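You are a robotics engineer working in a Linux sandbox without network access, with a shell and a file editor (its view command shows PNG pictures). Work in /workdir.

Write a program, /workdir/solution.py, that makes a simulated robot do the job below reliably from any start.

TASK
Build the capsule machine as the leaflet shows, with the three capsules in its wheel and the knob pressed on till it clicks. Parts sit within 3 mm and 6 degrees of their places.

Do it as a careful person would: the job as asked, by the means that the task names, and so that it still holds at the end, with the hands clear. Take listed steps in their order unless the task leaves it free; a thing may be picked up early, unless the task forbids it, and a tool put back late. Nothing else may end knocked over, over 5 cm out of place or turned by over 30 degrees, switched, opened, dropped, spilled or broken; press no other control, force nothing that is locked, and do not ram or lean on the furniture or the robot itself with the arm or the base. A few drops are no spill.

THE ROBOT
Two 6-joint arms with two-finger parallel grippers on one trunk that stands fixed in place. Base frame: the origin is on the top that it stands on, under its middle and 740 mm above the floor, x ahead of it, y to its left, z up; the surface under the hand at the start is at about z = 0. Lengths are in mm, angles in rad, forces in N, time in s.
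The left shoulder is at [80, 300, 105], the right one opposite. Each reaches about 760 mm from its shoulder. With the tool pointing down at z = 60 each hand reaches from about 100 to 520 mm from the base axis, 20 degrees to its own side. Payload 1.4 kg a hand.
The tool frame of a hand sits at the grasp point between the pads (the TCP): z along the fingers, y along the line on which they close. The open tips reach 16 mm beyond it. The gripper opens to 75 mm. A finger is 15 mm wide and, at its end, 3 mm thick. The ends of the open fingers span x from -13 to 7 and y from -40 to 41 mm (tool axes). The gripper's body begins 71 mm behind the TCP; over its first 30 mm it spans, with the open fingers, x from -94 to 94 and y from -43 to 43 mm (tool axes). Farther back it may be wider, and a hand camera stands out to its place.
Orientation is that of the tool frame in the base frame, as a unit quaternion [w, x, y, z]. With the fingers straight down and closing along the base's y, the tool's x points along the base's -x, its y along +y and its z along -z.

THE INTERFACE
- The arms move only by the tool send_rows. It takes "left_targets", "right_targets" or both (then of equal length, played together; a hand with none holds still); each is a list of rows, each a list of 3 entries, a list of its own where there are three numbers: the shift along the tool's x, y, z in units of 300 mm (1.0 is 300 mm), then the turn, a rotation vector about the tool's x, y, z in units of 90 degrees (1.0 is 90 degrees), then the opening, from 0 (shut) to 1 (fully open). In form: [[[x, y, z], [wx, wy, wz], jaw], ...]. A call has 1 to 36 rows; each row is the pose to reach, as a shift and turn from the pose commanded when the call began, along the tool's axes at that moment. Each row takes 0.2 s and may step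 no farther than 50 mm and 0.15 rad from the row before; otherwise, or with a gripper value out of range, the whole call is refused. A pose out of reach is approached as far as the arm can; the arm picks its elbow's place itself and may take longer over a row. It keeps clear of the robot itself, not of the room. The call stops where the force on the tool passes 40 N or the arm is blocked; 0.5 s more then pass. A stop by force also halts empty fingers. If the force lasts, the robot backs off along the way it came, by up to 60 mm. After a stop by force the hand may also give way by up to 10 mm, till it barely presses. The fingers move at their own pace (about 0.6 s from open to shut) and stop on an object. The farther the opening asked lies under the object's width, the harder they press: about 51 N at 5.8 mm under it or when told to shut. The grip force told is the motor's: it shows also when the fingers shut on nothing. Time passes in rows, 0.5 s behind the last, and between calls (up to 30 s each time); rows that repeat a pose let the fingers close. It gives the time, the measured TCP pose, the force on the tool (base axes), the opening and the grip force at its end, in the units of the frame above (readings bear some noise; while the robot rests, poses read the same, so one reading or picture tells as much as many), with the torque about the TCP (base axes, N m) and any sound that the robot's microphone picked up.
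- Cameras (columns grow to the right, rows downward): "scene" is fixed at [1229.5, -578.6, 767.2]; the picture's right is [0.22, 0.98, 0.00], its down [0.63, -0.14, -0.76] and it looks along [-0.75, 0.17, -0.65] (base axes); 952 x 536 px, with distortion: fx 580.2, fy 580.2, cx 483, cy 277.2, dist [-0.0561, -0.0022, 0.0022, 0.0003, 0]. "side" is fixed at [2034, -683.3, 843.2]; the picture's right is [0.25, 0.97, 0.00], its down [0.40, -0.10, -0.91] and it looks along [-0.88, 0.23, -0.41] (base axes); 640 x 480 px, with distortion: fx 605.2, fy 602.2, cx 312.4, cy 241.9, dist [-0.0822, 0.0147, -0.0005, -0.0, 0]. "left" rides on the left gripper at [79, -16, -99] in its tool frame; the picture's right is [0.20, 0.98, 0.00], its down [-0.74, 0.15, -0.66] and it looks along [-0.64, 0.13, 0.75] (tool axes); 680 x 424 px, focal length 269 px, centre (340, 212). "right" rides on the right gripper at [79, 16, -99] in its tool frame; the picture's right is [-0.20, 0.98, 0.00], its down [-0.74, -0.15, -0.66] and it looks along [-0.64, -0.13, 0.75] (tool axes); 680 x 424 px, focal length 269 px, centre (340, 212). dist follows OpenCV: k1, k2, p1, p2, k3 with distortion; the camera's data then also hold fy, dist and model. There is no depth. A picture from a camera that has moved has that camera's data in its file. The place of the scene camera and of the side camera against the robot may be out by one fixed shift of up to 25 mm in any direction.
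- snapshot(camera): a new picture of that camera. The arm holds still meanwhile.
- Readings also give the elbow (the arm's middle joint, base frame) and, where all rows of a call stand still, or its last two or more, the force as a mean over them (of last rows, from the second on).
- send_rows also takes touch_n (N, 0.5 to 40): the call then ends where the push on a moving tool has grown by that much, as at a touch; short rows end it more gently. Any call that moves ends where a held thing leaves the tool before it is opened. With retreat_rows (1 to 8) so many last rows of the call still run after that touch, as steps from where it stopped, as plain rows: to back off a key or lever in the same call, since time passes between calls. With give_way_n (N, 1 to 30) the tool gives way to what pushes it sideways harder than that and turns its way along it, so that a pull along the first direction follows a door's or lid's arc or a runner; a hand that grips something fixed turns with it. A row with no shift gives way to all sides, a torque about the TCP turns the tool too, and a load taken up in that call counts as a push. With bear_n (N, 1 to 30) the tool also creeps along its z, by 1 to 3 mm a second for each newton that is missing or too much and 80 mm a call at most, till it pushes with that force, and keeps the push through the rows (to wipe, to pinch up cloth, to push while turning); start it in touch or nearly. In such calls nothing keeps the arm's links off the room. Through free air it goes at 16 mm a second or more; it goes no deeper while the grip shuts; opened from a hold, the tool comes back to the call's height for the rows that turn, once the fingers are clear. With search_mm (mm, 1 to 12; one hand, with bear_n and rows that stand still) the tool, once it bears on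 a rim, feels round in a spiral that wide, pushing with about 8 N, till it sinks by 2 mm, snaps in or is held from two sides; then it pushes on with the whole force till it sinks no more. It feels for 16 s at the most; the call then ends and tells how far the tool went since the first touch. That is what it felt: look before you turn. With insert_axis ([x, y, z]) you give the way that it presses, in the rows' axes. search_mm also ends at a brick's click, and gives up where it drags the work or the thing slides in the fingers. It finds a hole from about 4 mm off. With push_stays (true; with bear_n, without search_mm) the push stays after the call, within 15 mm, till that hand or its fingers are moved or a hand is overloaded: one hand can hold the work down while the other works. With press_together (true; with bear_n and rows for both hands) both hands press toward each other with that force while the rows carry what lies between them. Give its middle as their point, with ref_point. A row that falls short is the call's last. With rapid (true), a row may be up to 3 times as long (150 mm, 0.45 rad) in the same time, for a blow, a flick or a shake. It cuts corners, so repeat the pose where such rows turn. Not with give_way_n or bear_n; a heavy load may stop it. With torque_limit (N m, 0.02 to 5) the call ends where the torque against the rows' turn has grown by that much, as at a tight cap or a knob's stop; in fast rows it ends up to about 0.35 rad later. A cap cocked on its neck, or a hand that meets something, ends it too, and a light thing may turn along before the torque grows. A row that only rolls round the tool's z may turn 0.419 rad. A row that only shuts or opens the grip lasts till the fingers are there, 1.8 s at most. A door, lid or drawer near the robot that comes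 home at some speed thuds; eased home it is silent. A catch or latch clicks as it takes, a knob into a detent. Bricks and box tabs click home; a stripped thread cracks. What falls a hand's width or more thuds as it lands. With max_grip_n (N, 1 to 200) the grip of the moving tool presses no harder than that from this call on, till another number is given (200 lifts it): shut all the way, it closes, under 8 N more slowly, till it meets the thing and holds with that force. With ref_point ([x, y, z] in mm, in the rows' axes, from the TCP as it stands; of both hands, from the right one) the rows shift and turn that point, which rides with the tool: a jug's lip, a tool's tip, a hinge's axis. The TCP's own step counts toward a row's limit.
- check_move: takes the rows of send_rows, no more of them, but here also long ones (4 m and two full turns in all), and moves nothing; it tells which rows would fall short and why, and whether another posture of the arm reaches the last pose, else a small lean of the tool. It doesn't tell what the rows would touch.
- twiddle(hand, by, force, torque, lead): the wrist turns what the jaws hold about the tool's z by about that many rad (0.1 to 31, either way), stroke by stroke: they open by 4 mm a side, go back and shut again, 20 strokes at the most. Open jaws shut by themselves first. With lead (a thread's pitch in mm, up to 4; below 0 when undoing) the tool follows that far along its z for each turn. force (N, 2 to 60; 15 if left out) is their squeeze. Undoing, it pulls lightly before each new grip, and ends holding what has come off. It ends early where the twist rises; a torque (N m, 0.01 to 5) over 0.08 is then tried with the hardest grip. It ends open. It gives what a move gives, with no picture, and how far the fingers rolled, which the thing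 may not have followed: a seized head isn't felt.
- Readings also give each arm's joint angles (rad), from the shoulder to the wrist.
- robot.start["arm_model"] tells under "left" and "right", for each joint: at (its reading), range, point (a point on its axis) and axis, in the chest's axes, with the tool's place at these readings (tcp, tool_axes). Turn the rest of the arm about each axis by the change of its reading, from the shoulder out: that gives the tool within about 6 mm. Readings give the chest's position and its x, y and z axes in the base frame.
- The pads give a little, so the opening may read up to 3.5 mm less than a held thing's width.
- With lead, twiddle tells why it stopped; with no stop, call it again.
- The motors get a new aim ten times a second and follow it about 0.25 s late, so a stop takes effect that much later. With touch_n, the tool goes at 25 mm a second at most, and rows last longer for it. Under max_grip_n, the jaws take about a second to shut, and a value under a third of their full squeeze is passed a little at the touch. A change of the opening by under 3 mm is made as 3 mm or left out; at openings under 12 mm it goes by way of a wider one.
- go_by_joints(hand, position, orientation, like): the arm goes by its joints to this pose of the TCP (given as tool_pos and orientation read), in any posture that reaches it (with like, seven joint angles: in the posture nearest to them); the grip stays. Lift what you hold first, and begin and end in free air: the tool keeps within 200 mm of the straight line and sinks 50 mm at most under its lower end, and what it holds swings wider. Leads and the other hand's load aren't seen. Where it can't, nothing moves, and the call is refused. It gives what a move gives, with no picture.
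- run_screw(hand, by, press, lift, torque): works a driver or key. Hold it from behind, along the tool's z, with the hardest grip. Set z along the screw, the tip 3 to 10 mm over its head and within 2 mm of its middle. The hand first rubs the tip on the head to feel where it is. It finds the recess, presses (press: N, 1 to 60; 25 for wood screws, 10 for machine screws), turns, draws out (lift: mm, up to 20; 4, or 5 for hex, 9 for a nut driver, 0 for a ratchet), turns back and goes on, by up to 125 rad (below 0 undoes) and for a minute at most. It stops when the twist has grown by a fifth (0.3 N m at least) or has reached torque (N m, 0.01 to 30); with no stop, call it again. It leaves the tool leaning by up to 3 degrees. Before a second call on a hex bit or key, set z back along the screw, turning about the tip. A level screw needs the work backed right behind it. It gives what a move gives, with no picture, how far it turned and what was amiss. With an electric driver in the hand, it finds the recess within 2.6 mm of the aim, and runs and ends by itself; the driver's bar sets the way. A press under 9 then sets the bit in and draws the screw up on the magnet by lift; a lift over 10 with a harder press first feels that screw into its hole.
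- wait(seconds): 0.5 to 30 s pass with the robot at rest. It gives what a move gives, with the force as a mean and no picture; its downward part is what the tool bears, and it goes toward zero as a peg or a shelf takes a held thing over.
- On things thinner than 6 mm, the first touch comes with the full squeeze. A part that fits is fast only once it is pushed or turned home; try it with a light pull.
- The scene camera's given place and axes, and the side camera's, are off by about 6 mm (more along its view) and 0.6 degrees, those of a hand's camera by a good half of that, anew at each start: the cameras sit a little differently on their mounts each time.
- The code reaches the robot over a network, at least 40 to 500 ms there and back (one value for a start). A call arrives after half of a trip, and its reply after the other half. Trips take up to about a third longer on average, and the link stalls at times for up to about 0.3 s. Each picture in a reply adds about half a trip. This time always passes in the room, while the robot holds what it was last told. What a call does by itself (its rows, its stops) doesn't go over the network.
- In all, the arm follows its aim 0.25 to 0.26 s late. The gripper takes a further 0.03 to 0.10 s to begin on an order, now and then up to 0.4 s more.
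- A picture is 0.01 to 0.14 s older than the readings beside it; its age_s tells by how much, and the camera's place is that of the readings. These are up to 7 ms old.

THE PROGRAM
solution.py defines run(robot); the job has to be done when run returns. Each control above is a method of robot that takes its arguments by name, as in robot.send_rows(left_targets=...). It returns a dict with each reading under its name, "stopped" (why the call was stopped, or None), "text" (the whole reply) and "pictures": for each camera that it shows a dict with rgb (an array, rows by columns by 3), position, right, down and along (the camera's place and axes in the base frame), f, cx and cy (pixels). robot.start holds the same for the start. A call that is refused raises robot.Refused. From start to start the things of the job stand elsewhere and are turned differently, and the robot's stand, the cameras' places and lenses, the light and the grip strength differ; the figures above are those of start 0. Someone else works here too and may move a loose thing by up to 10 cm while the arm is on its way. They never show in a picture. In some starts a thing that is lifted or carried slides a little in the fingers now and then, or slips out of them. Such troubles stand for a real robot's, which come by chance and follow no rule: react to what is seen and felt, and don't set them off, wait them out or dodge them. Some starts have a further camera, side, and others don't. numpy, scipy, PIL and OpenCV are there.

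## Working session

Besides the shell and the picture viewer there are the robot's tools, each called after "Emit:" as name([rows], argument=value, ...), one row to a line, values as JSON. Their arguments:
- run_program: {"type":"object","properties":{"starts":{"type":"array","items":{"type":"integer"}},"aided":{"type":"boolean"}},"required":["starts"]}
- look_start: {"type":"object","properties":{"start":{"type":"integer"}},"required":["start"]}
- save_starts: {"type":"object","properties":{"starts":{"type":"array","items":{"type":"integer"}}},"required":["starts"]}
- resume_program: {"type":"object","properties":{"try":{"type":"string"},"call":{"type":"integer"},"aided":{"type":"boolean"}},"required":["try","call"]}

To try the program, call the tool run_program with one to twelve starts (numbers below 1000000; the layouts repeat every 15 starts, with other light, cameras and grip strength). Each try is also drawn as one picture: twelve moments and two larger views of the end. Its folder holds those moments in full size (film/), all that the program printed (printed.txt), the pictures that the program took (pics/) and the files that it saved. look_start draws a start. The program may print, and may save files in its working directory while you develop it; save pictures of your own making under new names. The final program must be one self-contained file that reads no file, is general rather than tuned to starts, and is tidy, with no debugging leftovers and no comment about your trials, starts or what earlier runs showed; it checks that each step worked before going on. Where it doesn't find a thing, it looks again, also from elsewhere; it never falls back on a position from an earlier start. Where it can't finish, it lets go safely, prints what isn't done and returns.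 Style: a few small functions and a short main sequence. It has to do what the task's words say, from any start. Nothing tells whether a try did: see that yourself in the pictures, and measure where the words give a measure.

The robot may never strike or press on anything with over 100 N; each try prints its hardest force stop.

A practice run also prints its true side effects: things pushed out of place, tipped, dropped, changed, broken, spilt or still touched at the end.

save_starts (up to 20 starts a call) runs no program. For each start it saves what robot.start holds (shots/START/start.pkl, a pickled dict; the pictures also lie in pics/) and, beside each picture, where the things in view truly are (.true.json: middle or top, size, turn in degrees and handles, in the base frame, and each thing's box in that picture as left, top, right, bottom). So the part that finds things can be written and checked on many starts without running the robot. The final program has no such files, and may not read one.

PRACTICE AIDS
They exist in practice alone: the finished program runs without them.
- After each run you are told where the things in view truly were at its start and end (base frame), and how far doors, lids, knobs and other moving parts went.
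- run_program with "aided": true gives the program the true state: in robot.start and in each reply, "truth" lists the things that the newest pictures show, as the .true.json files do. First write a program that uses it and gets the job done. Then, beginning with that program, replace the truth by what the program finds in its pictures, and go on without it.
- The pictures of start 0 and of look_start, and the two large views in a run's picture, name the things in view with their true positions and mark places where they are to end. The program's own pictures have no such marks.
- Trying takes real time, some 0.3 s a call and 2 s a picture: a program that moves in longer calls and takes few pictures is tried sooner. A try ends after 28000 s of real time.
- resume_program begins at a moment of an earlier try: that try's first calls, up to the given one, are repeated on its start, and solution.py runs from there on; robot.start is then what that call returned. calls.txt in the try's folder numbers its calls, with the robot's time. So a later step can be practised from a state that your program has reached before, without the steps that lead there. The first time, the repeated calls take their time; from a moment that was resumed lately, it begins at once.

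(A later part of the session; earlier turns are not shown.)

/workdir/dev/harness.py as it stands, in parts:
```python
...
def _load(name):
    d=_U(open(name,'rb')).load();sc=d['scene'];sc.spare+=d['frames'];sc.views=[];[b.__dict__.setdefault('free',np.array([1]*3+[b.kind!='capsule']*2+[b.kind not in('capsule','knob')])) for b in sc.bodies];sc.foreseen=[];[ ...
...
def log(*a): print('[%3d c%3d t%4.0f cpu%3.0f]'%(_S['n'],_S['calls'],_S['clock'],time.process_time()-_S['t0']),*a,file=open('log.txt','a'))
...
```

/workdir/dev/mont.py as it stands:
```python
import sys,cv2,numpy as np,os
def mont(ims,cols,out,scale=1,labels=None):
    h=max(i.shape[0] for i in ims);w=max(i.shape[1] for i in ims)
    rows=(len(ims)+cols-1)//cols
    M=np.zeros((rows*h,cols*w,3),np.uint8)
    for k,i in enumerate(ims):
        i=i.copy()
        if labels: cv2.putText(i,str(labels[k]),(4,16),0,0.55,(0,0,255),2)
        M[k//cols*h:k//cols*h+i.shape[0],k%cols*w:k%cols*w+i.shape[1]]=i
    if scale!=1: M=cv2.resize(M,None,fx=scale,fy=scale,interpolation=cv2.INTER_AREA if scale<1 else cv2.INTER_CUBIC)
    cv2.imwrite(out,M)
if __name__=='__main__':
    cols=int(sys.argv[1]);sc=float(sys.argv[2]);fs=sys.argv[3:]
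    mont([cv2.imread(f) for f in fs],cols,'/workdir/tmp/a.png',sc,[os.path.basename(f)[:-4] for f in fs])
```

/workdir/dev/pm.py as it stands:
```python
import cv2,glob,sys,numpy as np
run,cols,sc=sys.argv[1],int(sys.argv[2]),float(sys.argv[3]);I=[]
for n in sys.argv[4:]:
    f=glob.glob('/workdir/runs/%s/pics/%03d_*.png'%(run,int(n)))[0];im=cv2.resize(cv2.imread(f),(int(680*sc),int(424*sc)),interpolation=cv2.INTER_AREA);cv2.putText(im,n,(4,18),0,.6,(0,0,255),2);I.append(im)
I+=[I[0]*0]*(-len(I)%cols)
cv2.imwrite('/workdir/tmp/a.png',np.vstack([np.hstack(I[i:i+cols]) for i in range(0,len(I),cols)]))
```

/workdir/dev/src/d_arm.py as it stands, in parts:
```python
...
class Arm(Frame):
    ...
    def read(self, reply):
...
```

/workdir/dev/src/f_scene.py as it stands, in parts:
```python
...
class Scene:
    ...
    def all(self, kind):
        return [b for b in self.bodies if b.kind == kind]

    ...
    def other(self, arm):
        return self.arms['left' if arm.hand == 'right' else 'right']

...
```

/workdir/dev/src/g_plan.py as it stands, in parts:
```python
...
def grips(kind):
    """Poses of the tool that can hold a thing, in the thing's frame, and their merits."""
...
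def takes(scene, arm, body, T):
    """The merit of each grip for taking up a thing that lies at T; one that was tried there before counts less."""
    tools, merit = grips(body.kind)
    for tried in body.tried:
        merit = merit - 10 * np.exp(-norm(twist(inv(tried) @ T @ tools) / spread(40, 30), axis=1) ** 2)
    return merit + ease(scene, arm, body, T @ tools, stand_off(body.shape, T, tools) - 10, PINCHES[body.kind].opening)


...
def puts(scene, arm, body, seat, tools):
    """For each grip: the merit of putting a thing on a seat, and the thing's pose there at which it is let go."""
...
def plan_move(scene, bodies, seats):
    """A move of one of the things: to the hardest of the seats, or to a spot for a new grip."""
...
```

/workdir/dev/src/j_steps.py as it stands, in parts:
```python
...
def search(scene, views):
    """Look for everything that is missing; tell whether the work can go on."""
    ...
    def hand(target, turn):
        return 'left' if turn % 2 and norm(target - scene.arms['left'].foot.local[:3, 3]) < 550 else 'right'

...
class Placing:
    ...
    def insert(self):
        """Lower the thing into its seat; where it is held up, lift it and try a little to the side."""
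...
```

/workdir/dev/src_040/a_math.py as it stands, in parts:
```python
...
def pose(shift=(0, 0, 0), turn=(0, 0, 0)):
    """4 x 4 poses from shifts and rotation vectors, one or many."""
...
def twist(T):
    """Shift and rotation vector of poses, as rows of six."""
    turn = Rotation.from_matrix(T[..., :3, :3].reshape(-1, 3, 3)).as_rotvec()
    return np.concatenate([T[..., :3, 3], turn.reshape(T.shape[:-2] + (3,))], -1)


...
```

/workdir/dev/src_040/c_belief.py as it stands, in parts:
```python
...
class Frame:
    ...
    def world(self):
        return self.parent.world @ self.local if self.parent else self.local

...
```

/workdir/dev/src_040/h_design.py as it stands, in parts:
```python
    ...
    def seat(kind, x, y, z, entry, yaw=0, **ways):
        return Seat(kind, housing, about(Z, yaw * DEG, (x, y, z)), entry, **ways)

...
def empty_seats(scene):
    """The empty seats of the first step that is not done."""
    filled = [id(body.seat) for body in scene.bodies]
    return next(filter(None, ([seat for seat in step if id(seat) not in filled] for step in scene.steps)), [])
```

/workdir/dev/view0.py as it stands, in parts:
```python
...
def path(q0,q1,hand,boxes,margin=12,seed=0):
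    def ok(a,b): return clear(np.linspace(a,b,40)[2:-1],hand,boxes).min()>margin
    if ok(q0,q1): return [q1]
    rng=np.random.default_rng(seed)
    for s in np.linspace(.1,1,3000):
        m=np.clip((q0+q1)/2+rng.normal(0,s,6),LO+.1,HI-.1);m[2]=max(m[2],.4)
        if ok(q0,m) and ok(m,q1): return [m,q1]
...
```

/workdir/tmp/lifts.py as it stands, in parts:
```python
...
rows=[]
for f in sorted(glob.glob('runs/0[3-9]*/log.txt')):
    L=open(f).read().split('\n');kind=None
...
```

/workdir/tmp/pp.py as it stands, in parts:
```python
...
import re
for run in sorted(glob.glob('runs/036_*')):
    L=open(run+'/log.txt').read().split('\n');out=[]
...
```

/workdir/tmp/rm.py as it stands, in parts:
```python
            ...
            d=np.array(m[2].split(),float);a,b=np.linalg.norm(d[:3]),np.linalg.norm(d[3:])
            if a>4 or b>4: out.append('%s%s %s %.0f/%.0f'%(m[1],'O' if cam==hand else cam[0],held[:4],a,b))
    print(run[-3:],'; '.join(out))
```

```bash
cd /workdir && ls runs/061_start242/pics | grep png | sort -n | awk -F_ '$1>=1170 && $1<1330' | tr '\n' ' ' | sed 's/.png//g; s/right/r/g; s/left/l/g; s/scene/s/g'; echo; ls runs/061_start251/pics | grep png | sort -n | awk -F_ '$1>=640' | tr '\n' ' ' | sed 's/.png//g; s/right/r/g; s/left/l/g; s/scene/s/g'; ls runs/040_start221/*.pkl | tr '\n' ' ' | sed 's/runs.040_start221.//g'; cat > tmp/t_post.py <<'E'
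exec(open('/workdir/dev/lib.py').read())
sc=_load('runs/040_start221/c668.pkl')['scene'];b=[p for p in sc.all('post') if not p.seat][0];T0=b.world.copy();print(twist(T0),sc.all('mast')[0].world[:3,3],sc.arms['left'].foot.local[:3,3],sc.arms['right'].foot.local[:3,3])
for h,arm in sc.arms.items():
    print(h)
    for dy in (-16,-8,0,8,16):
        print(dy,[int(max(takes(sc,arm,b,pose((dx,dy,0))@T0).max(),-99)) for dx in (-24,-16,-8,0,8,16)])
E
python tmp/t_post.py
```

```text
1178_r 1179_l 1184_r 1185_l 1187_r 1188_s 1196_r 1198_r 1200_r 1206_r 1210_r 1213_s 1216_s 1217_r 1218_l 1224_r 1225_l 1235_r 1236_l 1241_r 1242_s 1249_r 1254_s 1255_s 1259_r 1263_r 1266_r 1268_r 1272_r 1281_s 1282_s 1284_s 1286_s 1287_s 1290_r 1293_r 1296_r 1299_s 1304_r 1310_s 1311_s 1314_r 1319_r 1321_r 1323_r 1325_r 1329_r 
645_r 647_r 650_r 653_r 657_r 660_s 664_s 665_r 666_l 672_r 673_l 678_r 679_l 686_r 687_l 692_r 693_s 701_r 703_r 705_r 709_r 713_r 716_s 719_s 720_r 721_l 723_r 724_l 730_r 731_l 743_r 744_l 749_r 750_s 757_s 758_s 761_r 763_r 769_s 770_s 773_r 775_r 778_r 784_s 785_s 788_r 790_r 792_r 798_s 799_s 802_r 804_r 810_s 811_s 814_r 816_r 819_r c026.pkl c095.pkl c1011.pkl c1094.pkl c1145.pkl c151.pkl c205.pkl c236.pkl c261.pkl c301.pkl c357.pkl c408.pkl c454.pkl c501.pkl c564.pkl c615.pkl c668.pkl c731.pkl c796.pkl c899.pkl c955.pkl [  39.69 -180.77    0.      0.      0.      0.54] [0. 0. 0.] [ 66.75 306.63 104.47] [  58.89 -299.84  106.85]
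right
-16 [0, -15, -12, -10, -21, -16]
-8 [4, 0, 2, 2, -8, -1]
0 [8, 8, 10, 8, 6, 8]
8 [13, 14, 13, 12, 12, 12]
16 [16, 16, 15, 15, 16, 16]
left
-16 [4, 6, 8, 10, 11, 11]
-8 [11, 11, 11, 11, 11, 11]
0 [11, 11, 11, 11, 11, 12]
8 [5, 11, 11, 12, 14, 18]
16 [15, 17, 18, 19, 19, 21]
```

```bash
cd /workdir && cat > tmp/t_post.py <<'E'
exec(open('/workdir/dev/lib.py').read())
sc=_load('runs/040_start221/c668.pkl')['scene'];b=[p for p in sc.all('post') if not p.seat][0];T0=b.world.copy()
seats=[s for st in sc.steps for s in st if s.kind=='post'];others=[p for p in sc.all('post') if p is not b]
for free in seats:
    for p,s in zip(others,[s for s in seats if s is not free]): p.local=s.place;p.seat=s
    print((sc.housing.world@free.place)[:2,3].round(),end=' ')
    for d in ((0,0),(-16,8),(-8,8),(0,-8),(0,-16)):
        b.local=pose((*d,0))@T0;t=time.time();p=plan_move(sc,[b],[free]);print(d,p.arm.hand[0],'%.0f %.1fs;'%(p.merit,time.time()-t),end=' ')
    print()
E
python tmp/t_post.py; python dev/pm.py 061_start251 3 0.7 757 761 763 773 775 778; cp tmp/a.png tmp/b.png; python dev/pm.py 061_start242 4 0.7 1206 1210 1218 1225 1236 1242 1249 1254 1259 1272 1281 1290
```

```text
[ 372. -204.] (0, 0) l 36 3.8s; (-16, 8) l 28 0.4s; (-8, 8) l 32 0.3s; (0, -8) l 36 3.4s; (0, -16) l 34 3.9s; 
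[ 470. -297.] (0, 0) l 36 3.6s; (-16, 8) r 41 3.5s; (-8, 8) r 40 3.5s; (0, -8) l 36 3.8s; (0, -16) l 33 3.8s; 
[ 564. -198.] (0, 0) r -inf 5.9s; (-16, 8) r -inf 10.4s; (-8, 8) r -inf 10.6s; (0, -8) r -inf 5.1s; (0, -16) r -inf 5.2s; 
[ 465. -105.] (0, 0) l 36 3.3s; (-16, 8) l 29 0.3s; (-8, 8) l 34 0.4s; (0, -8) l 36 3.5s; (0, -16) l 34 3.6s; 
```

View /workdir/tmp/b.png

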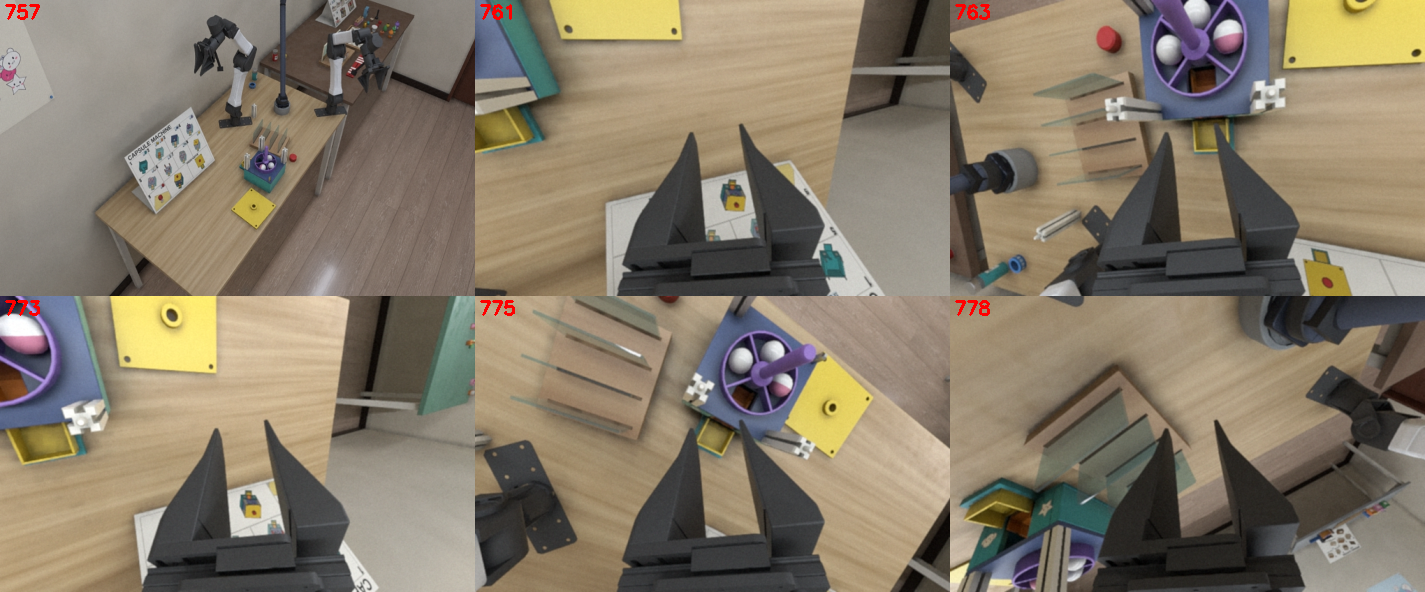

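View /workdir/tmp/a.png

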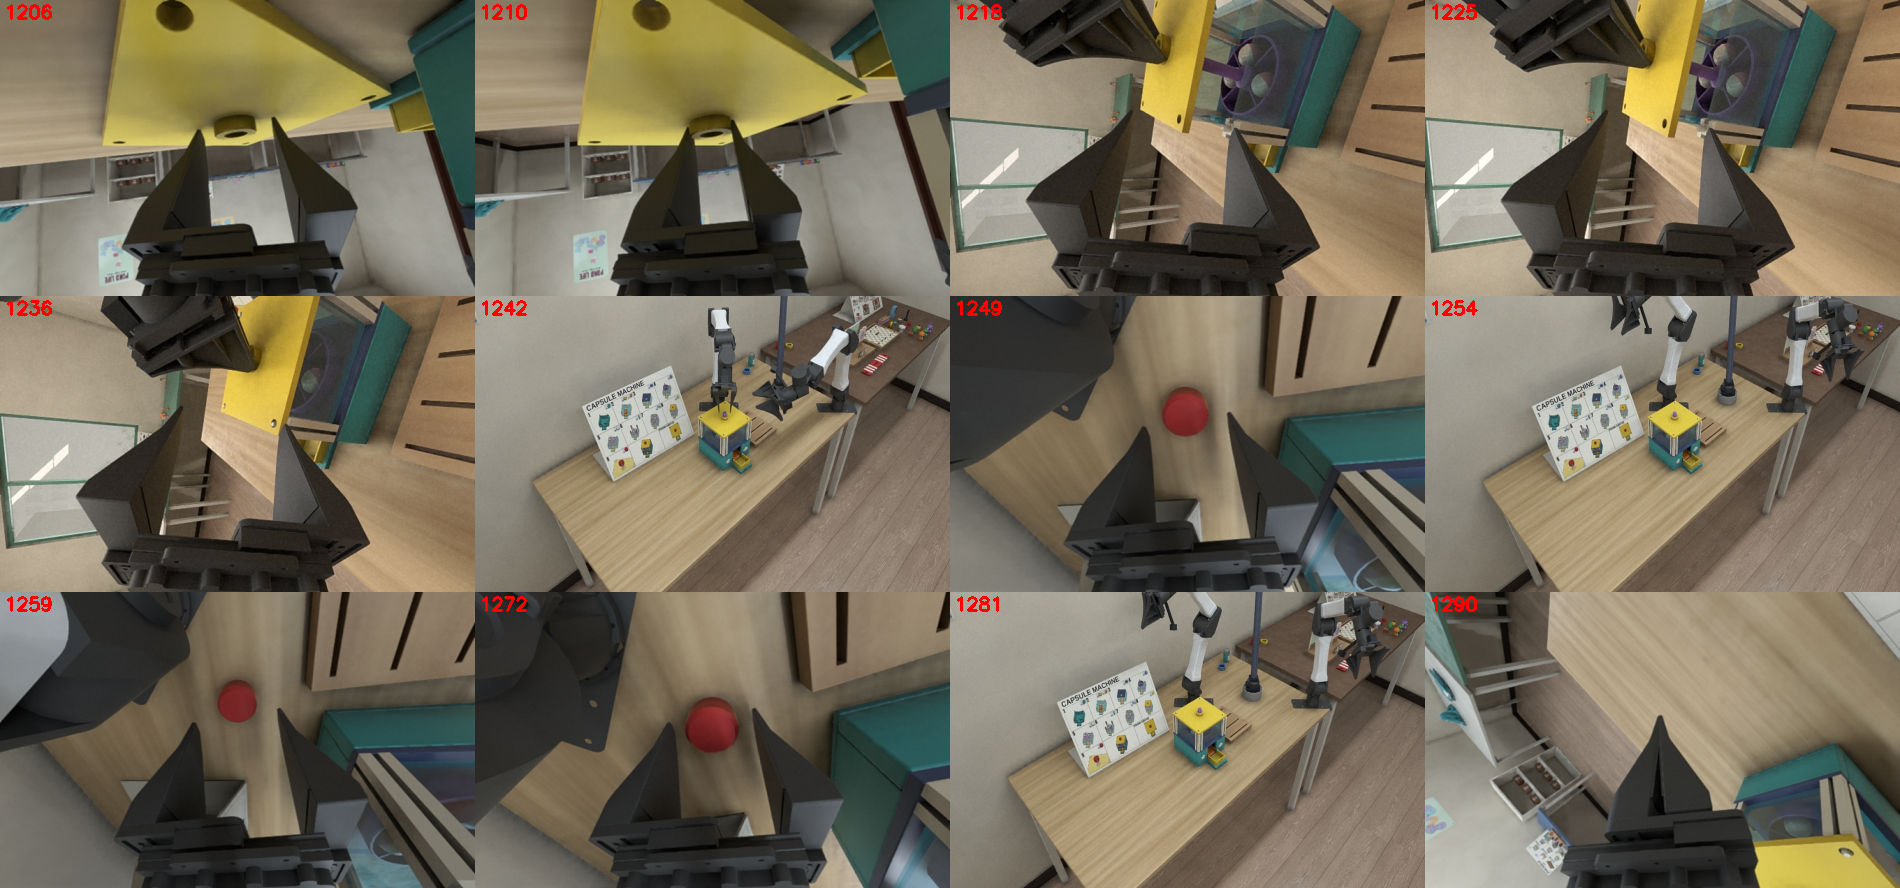

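```bash
cd /workdir && ls runs/061_start242/pics | grep png | sort -n | awk -F_ '$1>=1329 && $1<1400' | tr '\n' ' ' | sed 's/.png//g; s/right/r/g; s/left/l/g; s/scene/s/g'; sed -n 1226,1237p runs/061_start242/calls.txt | tr '\n' ';'; python - <<'E'
import glob,subprocess
n=sorted(int(f.split('/')[-1].split('_')[0]) for f in glob.glob('/workdir/runs/061_start242/pics/*.png'))
a=[k for k in n if k>1329][:40]
subprocess.run(['python','dev/pm.py','061_start242','4','0.7',*map(str,[1263,1266,1268,1293,1304,1314,1325,1329,a[0],a[3],a[5],a[7]])])
E
cat > tmp/t_last.py <<'E'
exec(open('/workdir/dev/lib.py').read())
import re
for r in sorted(glob.glob('runs/040_*')+glob.glob('runs/036_*')):
    L=open(r+'/log.txt').read()
    for kind in ('post','pane'):
        m=re.search(r' c *(\d+) t.*ADVANCE '+kind,L)
        if not m or not os.path.exists(f'{r}/c{int(m[1]):03d}.pkl'): continue
        sc=_load(f'{r}/c{int(m[1]):03d}.pkl')['scene'];seats=[s for st in sc.steps for s in st if s.kind==kind];b=sc.all(kind)[0];o=[]
        for s in seats:
            v=[]
            for f in ([],[t for t in seats if t is not s]):
                sc.foreseen=f;v.append(max(puts(sc,a,b,s,grips(kind)[0])[0].max() for a in sc.arms.values()))
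            o.append('%.0f/%.0f'%tuple(v))
        print(r[5:],int(r[14:])%15,kind,*o)
E
time python tmp/t_last.py
```

```text
1329_r 1332_s 1335_s 1336_r 1337_l 1340_r 1341_l 1351_r 1352_l 1354_r 1355_l 1365_r 1366_l 1368_r 1369_l 1373_r 1374_l 1385_r 1386_l 1388_r 1389_l 1392_r 1393_l 1226 2143.4 s snapshot;1227 2144.9 s send_rows;1228 2145.3 s snapshot;1229 2146.8 s send_rows;1230 2147.9 s send_rows;1231 2149.1 s send_rows;1232 2149.4 s snapshot;1233 2150.8 s send_rows;1234 2152.6 s send_rows;1235 2154.8 s send_rows;1236 2155.9 s go_by_joints;1237 2157.7 s send_rows;036_start208 13 post 26/22 27/27 26/26 26/26
036_start208 13 pane 15/15 26/26 19/19 26/26
040_start213 3 post 26/26 27/27 26/26 26/26
040_start213 3 pane 22/22 26/26 22/22 26/26
040_start219 9 post 26/26 26/26 14/14 26/26
040_start219 9 pane 22/22 23/23 22/22 19/19
040_start221 11 post 26/26 26/26 22/-inf 26/25
040_start221 11 pane 22/22 22/22 18/18 26/26
040_start222 12 post 26/26 27/27 18/18 27/27
040_start222 12 pane 22/22 22/22 24/24 22/22
040_start223 13 post 26/22 27/27 26/26 26/26
040_start223 13 pane 16/16 26/26 20/20 26/26
040_start224 14 post 26/26 26/26 26/26 27/27
040_start224 14 pane 26/26 22/22 26/26 21/21
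040_start226 1 post 26/26 26/26 26/25 27/27
040_start226 1 pane 26/26 25/25 22/22 26/26
040_start234 9 post 26/26 26/26 13/13 26/26
040_start234 9 pane 22/22 22/22 24/24 19/19
real	1m23.659s
user	1m22.401s
sys	0m0.653s
```

View /workdir/tmp/a.png

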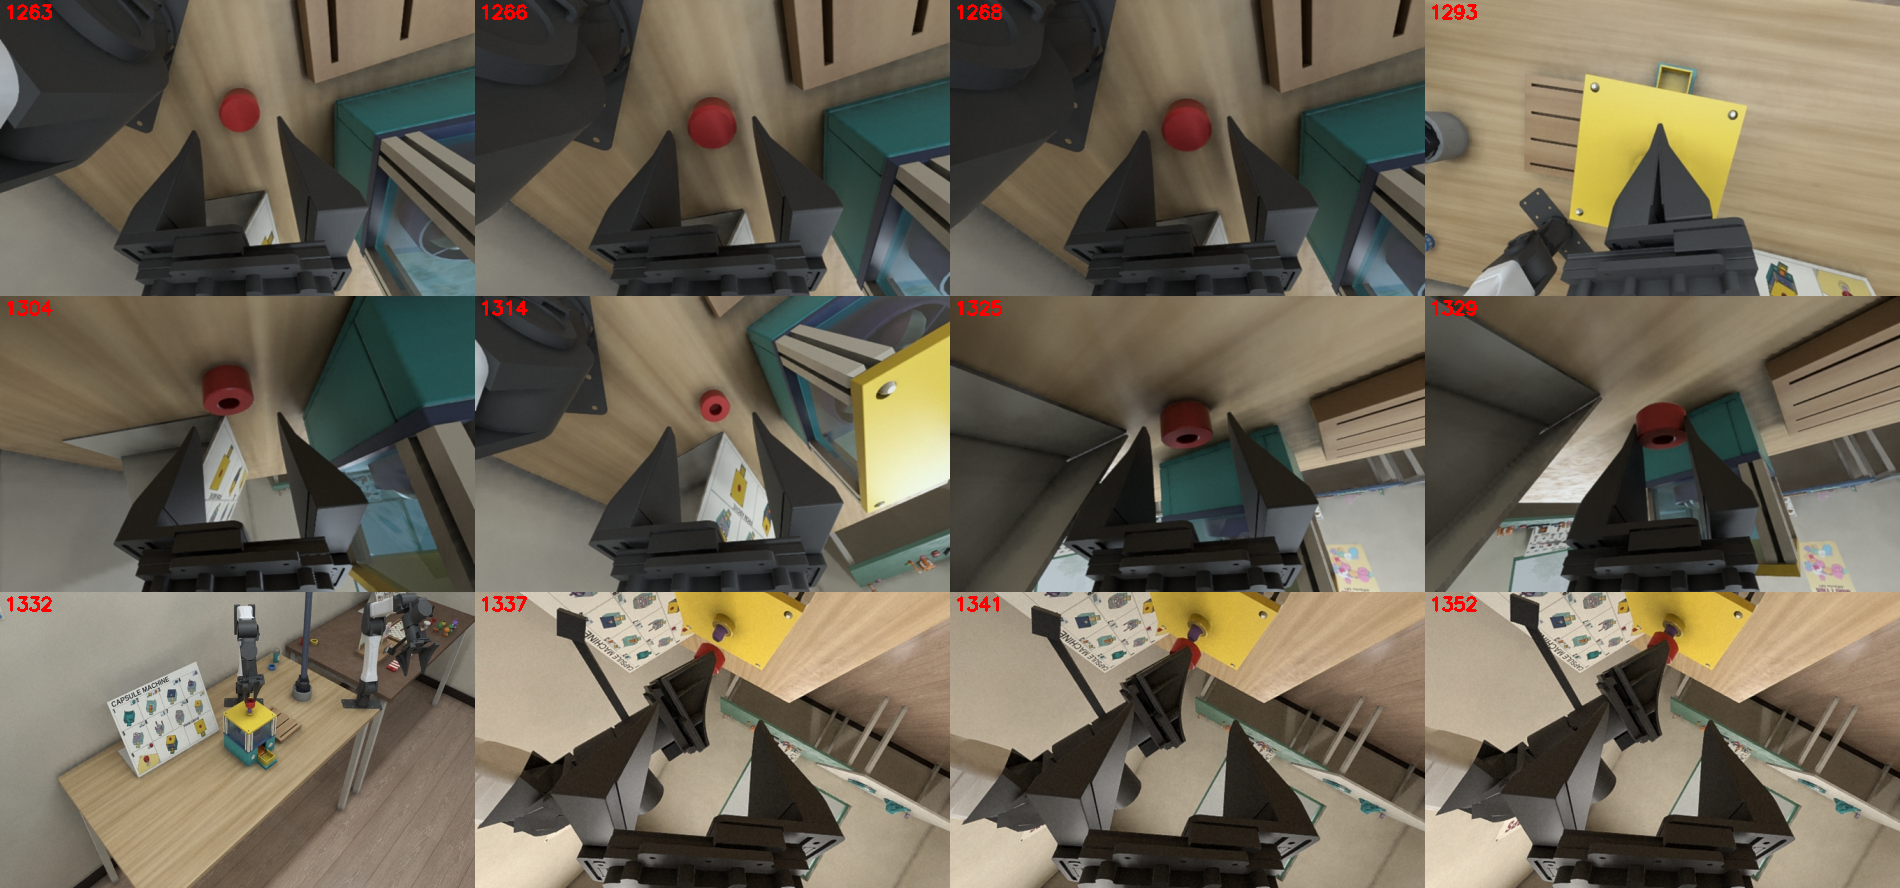

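```bash
cd /workdir && python - <<'E'
import sys;sys.path.insert(0,'dev');from ed import sub
sub('g','''def plan_next(scene, bodies, seats):
    """The next move toward filling the seats; a loose thing that hems a part in is put aside first."""
''','''def shut_in(scene, body, seat):
    """Whether the other parts of its step would bar the way to a seat."""
    scene.foreseen = [other for step in scene.steps for other in step if other.kind == seat.kind and other is not seat]
    barred = all(puts(scene, arm, body, seat, grips(seat.kind)[0])[0].max() < 10 for arm in scene.arms.values())
    scene.foreseen = []
    return barred


def plan_next(scene, bodies, seats):
    """The next move toward filling the seats; a loose thing that hems a part in is put aside first."""
    seats = [seat for seat in seats if seat.kind == 'post' and shut_in(scene, bodies[0], seat)] or seats
''')
E
cat > tmp/t_post.py <<'E'
exec(open('/workdir/dev/lib.py').read())
for f in ('040_start221/c501','040_start221/c564','040_start221/c615'):
    sc=_load('runs/%s.pkl'%f)['scene'];t=time.time();p=plan_next(sc,[b for b in sc.all('post') if not b.seat],empty_seats(sc));print(p.arm.hand,p.merit,p.seat.place[:2,3],time.time()-t)
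E
python tmp/t_post.py; grep -n "knob" dev/src/*.py | cut -c1-190; sed -n '/^class Match/,/^def /p' dev/src/e_vision.py; grep -n -A14 "^class Body" dev/src/c_belief.py; grep "ADVANCE knob\|PLAN knob" runs/040*/log.txt | cut -c1-110
```

```text
right 44.68050660543447 [68. 68.] 1.7435197830200195
right 42.04407125605249 [68. 68.] 1.149796485900879
right 52.51251124395118 [-68. -68.] 0.8521909713745117
dev/src/b_shapes.py:158:    knob=Shape(('red', lathe([(19.3, 0), (19.3, 18.7), (16.6, 21.7)]))),
dev/src/c_belief.py:86:        self.free = np.array([1] * 3 + [kind != 'capsule'] * 2 + [kind not in ('capsule', 'knob')])
dev/src/f_scene.py:6:COUNTS = dict(mast=1, housing=1, deck=1, wheel=1, lid=1, leaflet=1, ramp=1, knob=1, cup=1, capsule=3, rack=1, post=4, pane=4)
dev/src/f_scene.py:7:PERIOD = dict(lid=90, wheel=90, post=90, pane=180, knob=0, capsule=0)
dev/src/g_plan.py:139:    knob=Pinch([0], [13], 8, ALL_ROUND, 38.4, 62))
dev/src/h_design.py:21:            [seat('knob', 0, 0, POST_TOP + 20, 19)]]
dev/src/j_steps.py:21:        if body.found and seat.frame is scene.housing and body.kind != 'knob' and seated(body, seat):
dev/src/j_steps.py:240:            if self.body.kind == 'knob' and self.seat.frame is self.rig.scene.housing:
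dev/src/j_steps.py:277:                if body.kind == 'knob' or seated(body, seat):
class Match:
    """Fits a rigid group of shapes to the edges of a view, from a pose and its covariance."""
    STRAY = 0.1

    def __init__(self, view, group, others, T, doubt):
        self.view, self.group, self.others, self.start = view, group, others, T
        self.mercy = 0.3 if norm(T[:3, 3]) < 300 else 0.1
        values, vectors = np.linalg.eigh(doubt * 1.5 + np.diag(spread(0.1, 0.05) ** 2))
        self.root = vectors * np.sqrt(np.abs(values))
        self.guess, self.quality, self.count, self.score = np.zeros(6), 0, 0, -np.inf
        for wide in (True, False):
            if not self.linearise(wide):
                return
            self.search() if wide else self.settle()

    @property
    def doubtful(self):
        return self.count >= 20 and (self.quality < 0.62 or self.surprise > 4.5)

    def linearise(self, wide):
        view = self.view
        self.pose = T = self.start @ untwist(self.root @ self.guess)
        points, normals, colours = view.outline([(s, T @ L) for s, L in self.group], self.others, 350 if wide else 700)
        self.count = len(points)
        if self.count < 12:
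            return False
        pixels = view.project(points)
        slope = np.stack([((view.project(points + 0.01 * a) - pixels) * normals).sum(1) * 100 for a in T[:3, :3].T], 1)
        self.slopes = np.c_[slope, np.cross(carry(inv(T), points), slope)]
        self.J = self.slopes @ self.root
        self.blur = np.quantile(norm(self.J, axis=1), 0.8)
        self.reach = int(np.clip(2.5 * self.blur + 3, 4, 60)) if wide else 5
        self.strength, self.place = view.edge_profiles(points, normals, colours, self.reach, self.mercy)
        self.weight = min(1, 60 / self.count)
        return True

    def attraction(self, guesses, width):
        """For each guess and edge point: how well an edge agrees, and how far off it lies."""
        kernel = np.exp(-0.5 * (np.arange(-int(6 * width), int(6 * width) + 1) / 2 / width) ** 2)[None]
        shift = (guesses - self.guess) @ self.J.T
        cell = np.clip(np.rint(2 * shift).astype(int) + 2 * self.reach + 4, 0, 4 * self.reach + 8)
        mass, moment = (cv2.filter2D(m, -1, kernel, borderType=cv2.BORDER_CONSTANT)[np.arange(self.count), cell]
                        for m in (self.strength, self.strength * self.place))
        mass = np.maximum(mass, 1e-4)
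        return mass, moment / mass - shift

    def scores(self, guesses, width):
        mass = np.minimum(self.attraction(guesses, width)[0], 1)
        return self.weight * np.log1p(mass / self.STRAY).sum(1) - 0.5 * (guesses ** 2).sum(1)

    def improve(self, guesses, width):
        mass, off = self.attraction(guesses, width)
        weights = mass / (mass + 3 * self.STRAY) * self.weight / (0.6 * width) ** 2
        normal = (self.J.T * weights[:, None]) @ self.J + np.eye(6)
        return guesses + np.linalg.solve(normal, ((weights * off) @ self.J - guesses)[..., None])[..., 0]

    def search(self):
        width = np.clip(0.25 * self.blur, 1.2, 6)
        guesses = RANDOM.normal(size=(int(np.clip(150 * self.blur, 100, 1500)), 6))
        guesses[0] = 0
        guesses = guesses[np.argsort(-self.scores(guesses, width))[:int(np.clip(6 * self.blur, 6, 40))]]
        for w in np.geomspace(width, 1, 8):
            guesses = self.improve(guesses, w)
        self.guess = guesses[self.scores(guesses, 1).argmax()]

    def settle(self):
        guess = self.guess[None]
        for width in (1.5, 1.2, 1, 0.8, 0.7, 0.7):
            guess = self.improve(guess, width)
        (mass,), (off,) = self.attraction(guess, 0.7)
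        weights = mass / (mass + 3 * self.STRAY) * self.weight / 0.5 ** 2
        self.pose = self.start @ untwist(self.root @ guess[0])
        self.information = (self.slopes.T * weights) @ self.slopes
        self.pull = self.slopes.T @ (weights * off)
        self.quality = np.mean(mass / (mass + self.STRAY))
        self.surprise = norm(guess)
        self.score = self.quality - 0.004 * self.surprise ** 2
80:class Body(Frame):
81-    def __init__(self, belief, kind, shape=None):
82-        super().__init__(belief)
83-        self.kind, self.shape = kind, shape or SHAPES[kind]
84-        self.found, self.fallen, self.lost_at, self.seat, self.fetches = False, False, None, None, 0
85-        self.tried = []
86-        self.free = np.array([1] * 3 + [kind != 'capsule'] * 2 + [kind not in ('capsule', 'knob')])
87-
88-    @property
89-    def known(self):
90-        return self.found and getattr(self.parent, 'known', True)
91-
92-    def turn(self, motion):
93-        """Move the body's axes by a known amount, such as one of its symmetries."""
94-        A, cov = adjoint(inv(motion)), self.belief.cov
runs/040_start213/log.txt:[283 c958 t1388 cpu 90] ADVANCE knob
runs/040_start213/log.txt:[284 c959 t1388 cpu 90] PLAN knob right merit 48 tilt 24 grip [-3. -1. 20.] to housi
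runs/040_start219/log.txt:[334 c1164 t2129 cpu107] ADVANCE knob
runs/040_start219/log.txt:[335 c1165 t2129 cpu107] PLAN knob right merit 48 tilt 32 grip [ 2. -4. 20.] to hous
runs/040_start221/log.txt:[329 c1145 t1482 cpu100] ADVANCE knob
runs/040_start221/log.txt:[330 c1146 t1482 cpu100] PLAN knob right merit 48 tilt 32 grip [-4. -2. 20.] to hous
runs/040_start222/log.txt:[301 c987 t1457 cpu 97] ADVANCE knob
runs/040_start222/log.txt:[302 c988 t1457 cpu 97] PLAN knob right merit 47 tilt 32 grip [-4. -1. 20.] to housi
runs/040_start223/log.txt:[301 c1063 t1586 cpu101] ADVANCE knob
runs/040_start223/log.txt:[302 c1064 t1586 cpu102] PLAN knob right merit 48 tilt 32 grip [-2. -4. 20.] to hous
runs/040_start224/log.txt:[304 c1001 t1662 cpu 92] ADVANCE knob
runs/040_start224/log.txt:[305 c1002 t1662 cpu 93] PLAN knob right merit 48 tilt 32 grip [-4.  1. 20.] to hous
runs/040_start226/log.txt:[340 c1147 t1515 cpu100] ADVANCE knob
runs/040_start226/log.txt:[341 c1148 t1515 cpu100] PLAN knob right merit 48 tilt 32 grip [-0. -4. 20.] to hous
runs/040_start234/log.txt:[343 c1213 t1996 cpu102] ADVANCE knob
runs/040_start234/log.txt:[344 c1214 t1996 cpu102] PLAN knob right merit 48 tilt 32 grip [ 1. -4. 20.] to hous
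```

```bash
cd /workdir; sed -n '/^def sample/,/^$/p;/^def likeness/,/^$/p;/^class View/,/def edge_profiles/p' dev/src/e_vision.py | grep -v '^$' | head -110; grep -n -A6 "^def lathe" dev/src/b_shapes.py; cat runs/061_start242/pics/1304_right.json | head -c 600
```

```text
def likeness(tone, colour):
    """How much tones (log red/green, log blue/green, brightness) look like a colour, from 0 to 1."""
    a, b, bright = np.moveaxis(tone, -1, 0)
    strength = np.hypot(a, b)
    if colour in PALE:
        most, least = PALE[colour]
        return soft_step((most - strength) / (0.35 * most)) * soft_step((bright - least) / 0.2)
    if colour == 'white':
        return np.maximum(likeness(tone, 'snow'), likeness(tone, 'pink') * soft_step((bright - 0.75) / 0.2))
    if colour == 'dark':
        return soft_step((0.62 - bright) / 0.15)
    if colour == 'glass':
        green = soft_step((0.1 - np.abs(a + 0.02)) / 0.04) * soft_step((0.09 - np.abs(b + 0.18)) / 0.04)
        return np.maximum(green, 0.55 * soft_step((0.88 - bright) / 0.1))
    hue, width, least = HUES[colour]
    off = np.abs((np.arctan2(b, a) / DEG - hue + 180) % 360 - 180)
    return soft_step((width - off) / 8) * soft_step((strength - least) / (0.3 * least))
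def sample(image, pixels):
    flat = pixels.reshape(-1, 2).astype(np.float32)
    padded = np.pad(flat, ((0, -len(flat) % 1000 or 1000), (0, 0))).reshape(-1, 1000, 2)
    values = cv2.remap(image, padded, None, cv2.INTER_LINEAR, borderMode=cv2.BORDER_REPLICATE)
    return values.reshape(-1, *image.shape[2:])[:len(flat)].reshape(pixels.shape[:-1] + image.shape[2:])
class View:
    """A picture, the frame it was taken from, and the parts of the robot that stood in it."""
    def __init__(self, camera, picture, frame, arms):
        self.camera, self.frame, self.dist = camera, frame, picture.get('dist')
        self.focal = np.array([picture['f'], picture.get('fy', picture['f'])])
        self.centre = np.array([picture['cx'], picture['cy']]) - 0.5
        self.size = np.array(picture['rgb'].shape[1::-1])
        rgb = picture['rgb'].astype(np.float32)
        log = np.log(cv2.GaussianBlur(rgb, (0, 0), 0.8) + 8)
        self.tone = np.dstack([log[..., 0] - log[..., 1], log[..., 2] - log[..., 1], np.exp(log.mean(2)) - 8])
        self.overexposed = rgb[..., 0] > 251
        self.tone[self.overexposed, 0] += 0.1
        mix = np.array([[1 / 3, 1 / 3, 1 / 3], [1.2, -1.2, 0], [0, -1.2, 1.2]], np.float32)
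        self.contrast = cv2.transform(cv2.GaussianBlur(rgb, (0, 0), 0.6), mix)
        self.grain = float(np.median(norm(self.contrast[::5, 1:] - self.contrast[::5, :-1], axis=2)))
        self.hands, self.balls = [], []
        for arm in arms:
            self.hands += [(f.shape, f.seen_from(frame)) for f in arm.fingers]
            self.hands.append((SHAPES['palm'], arm.tool.seen_from(frame)))
            centres, radii = arm.outline()
            centres = carry(inv(frame.world), centres)
            own = norm(arm.eye.seen_from(frame)[:3, 3]) < 10
            count = LINKS + (0 if own else len(PALM_BALLS))
            self.balls.append(np.c_[centres, radii + 2][:count])
        self.balls = np.vstack(self.balls)
    def covered(self, things):
        """A mask of what these things and the robot cover in the picture."""
        hulls = [carry(T, s.corners) for shape, T in things + self.hands for s in shape.blocks]
        hulls += [ball[:3] + lathe([(ball[3], 0)], sides=12) for ball in self.balls]
        mask = np.zeros(self.size[::-1], np.uint8)
        for points in hulls:
            if points[:, 2].min() > 5:
                pixels = np.clip(np.rint(self.project(points)), -3000, 3000).astype(np.int32)
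                cv2.fillConvexPoly(mask, cv2.convexHull(pixels), 1)
        return cv2.dilate(mask, np.ones((3, 3), np.uint8))
    def balance(self, things, levels):
        """Take out the colour cast and the exposure, going by the bare table in this and earlier pictures."""
        top = carry(inv(self.frame.world), table_grid(12))
        pixels = self.project(top[self.shows(top)])
        wood = sample(self.tone, pixels)[sample(self.covered(things), pixels) == 0]
        if len(wood) > 500:
            guesses = wood[::len(wood) // 100, :2]
            support = (cdist(guesses, wood[:, :2]) < 0.05).sum(1) * np.exp(-8 * norm(guesses - WOOD, axis=1) ** 2)
            usual = np.median(levels, 0)[:2] if len(levels) > 2 else guesses[support.argmax()]
            wood = wood[norm(wood[:, :2] - usual, axis=1) < 0.11]
        if len(wood) > 500:
            levels.append(np.median(wood, 0))
        level = np.median(levels or [np.r_[WOOD, 135]], 0)
        self.tone -= np.r_[level[:2] - WOOD, 0].astype(np.float32)
        self.tone[..., 2] /= levels[-1][2] if len(wood) > 500 else level[2]
        red, blue, _ = self.tone[self.overexposed].T
        self.tone[self.overexposed, 0] = np.maximum(red, np.clip(-blue / 2, 0, WOOD[0]))
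    def project(self, points):
        p = points[..., :2] / np.maximum(points[..., 2:], 1e-3)
        if self.dist is not None:
            k1, k2, p1, p2, k3 = self.dist
            r2 = np.minimum((p * p).sum(-1, keepdims=True), 1.5)
            p = p * (1 + r2 * (k1 + r2 * (k2 + r2 * k3)) + 2 * p @ [[p2], [p1]]) + r2 * [p2, p1]
        return p * self.focal + self.centre
    def shows(self, points):
        pixels = self.project(points)
        return (points[..., 2] > 20) & ((pixels > 3) & (pixels < self.size - 4)).all(-1)
    def cast(self, rays, scene):
        """Depth, normal and colour of the first opaque thing along each ray."""
        along = rays @ self.balls[:, :3].T
        inside = self.balls[:, 3] ** 2 - (self.balls[:, :3] ** 2).sum(1) + along ** 2
        depth = np.where((inside > 0) & (along > 0), along - np.sqrt(np.abs(inside)), np.inf).min(1)
        normal, colour = np.zeros_like(rays), np.full(len(rays), None)
        for shape, T in scene:
            origin, local = -T[:3, 3] @ T[:3, :3], rays @ T[:3, :3]
            if shape.colour == 'glass' or not len(rays_near(origin, local, shape.bounds)):
                continue
            for solid in shape.solids:
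                k = rays_near(origin, local, solid)
                if len(k):
                    t, n = solid.cast(origin, local[k])
                    first = t < depth[k]
                    depth[k[first]], normal[k[first]] = t[first], n[first] @ T[:3, :3].T
                    colour[k[first]] = solid.colour
        return depth, normal, colour
    def outline(self, targets, others, count=500):
        """Visible edge points of the targets, with their normals in the picture and the colours on both sides."""
        rows = []
        for shape, T in targets:
            e = shape.edges
            pitch = max(norm(T[:3, 3]), 100) / self.focal[0] * (2.5 if shape.radius > 30 else 1.6)
            e = e[np.arange(len(e)) * 0.618034 % 1 < e[:, 12] / pitch]
            points, turned = carry(T, e[:, :3]), e[:, 3:12].reshape(-1, 3, 3) @ T[:3, :3].T
9:def lathe(profile, x=0, y=0, sides=24):
10-    angles = np.arange(sides) * 2 * np.pi / sides
11-    return np.array([[x + r * np.cos(a), y + r * np.sin(a), z] for r, z in profile for a in angles])
12-
13-
14-def square(profile, x=0, y=0):
15-    return np.array([[x + a * r, y + b * r, z] for r, z in profile for a, b in CORNERS], float)
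{"position": [156.2, -268.0, 92.3], "right": [0.8137, 0.5753, 0.0837], "down": [0.093, -0.2708, 0.9581], "along": [0.5739, -0.7718, -0.2738], "f": 268.9, "cx": 340.0, "cy": 212.0, "age_s": 0.03}
```

```bash
cd /workdir; ls; ls dev dev/src; wc -l dev/src/*; df -h . | tail -1; du -sh runs; diff <(cat dev/solution_061.py) solution.py && echo same
```

```text
dev
pics
runs
shots
solution.py
start0
tmp
dev:
G.sh
K.sh
L.sh
P.sh
Q.sh
R.sh
S.sh
T.sh
U.sh
V.sh
an1.py
an2.py
an3.py
an4.py
an5.py
ba0.py
ba1.py
ba2.py
bl.sh
blind.py
blind_hooks.py
build.sh
crops.py
dbgfind.py
e1.py
e2.py
e3.py
e4.py
ed.py
fake.py
film.py
geo.py
harness.py
hooks.py
hooks_all.py
hooks_drop.py
hooks_keep.py
hooks_pane.py
hooks_slip.py
kin0.py
lg.sh
lib.py
meas.py
models.py
mont.py
near.py
p.py
pm.py
rect.py
refit.py
show.py
showlog.py
sinks.py
solution_039.py
solution_061.py
src
src_040
sv.py
t1.py
t10.py
t11.py
t12.py
t13.py
t14.py
t2.py
t3.py
t4.py
t5.py
t6.py
t7.py
t8.py
t9.py
top.py
tpost.py
view0.py

dev/src:
a_math.py
b_shapes.py
c_belief.py
d_arm.py
e_vision.py
f_scene.py
g_plan.py
h_design.py
i_motion.py
j_steps.py
k_run.py
    97 dev/src/a_math.py
   167 dev/src/b_shapes.py
   116 dev/src/c_belief.py
   184 dev/src/d_arm.py
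   279 dev/src/e_vision.py
   302 dev/src/f_scene.py
   398 dev/src/g_plan.py
    27 dev/src/h_design.py
   178 dev/src/i_motion.py
   361 dev/src/j_steps.py
   100 dev/src/k_run.py
  2209 total
/dev/vda        252G  4.9G   77G   7% /
3.2G	runs
same
```

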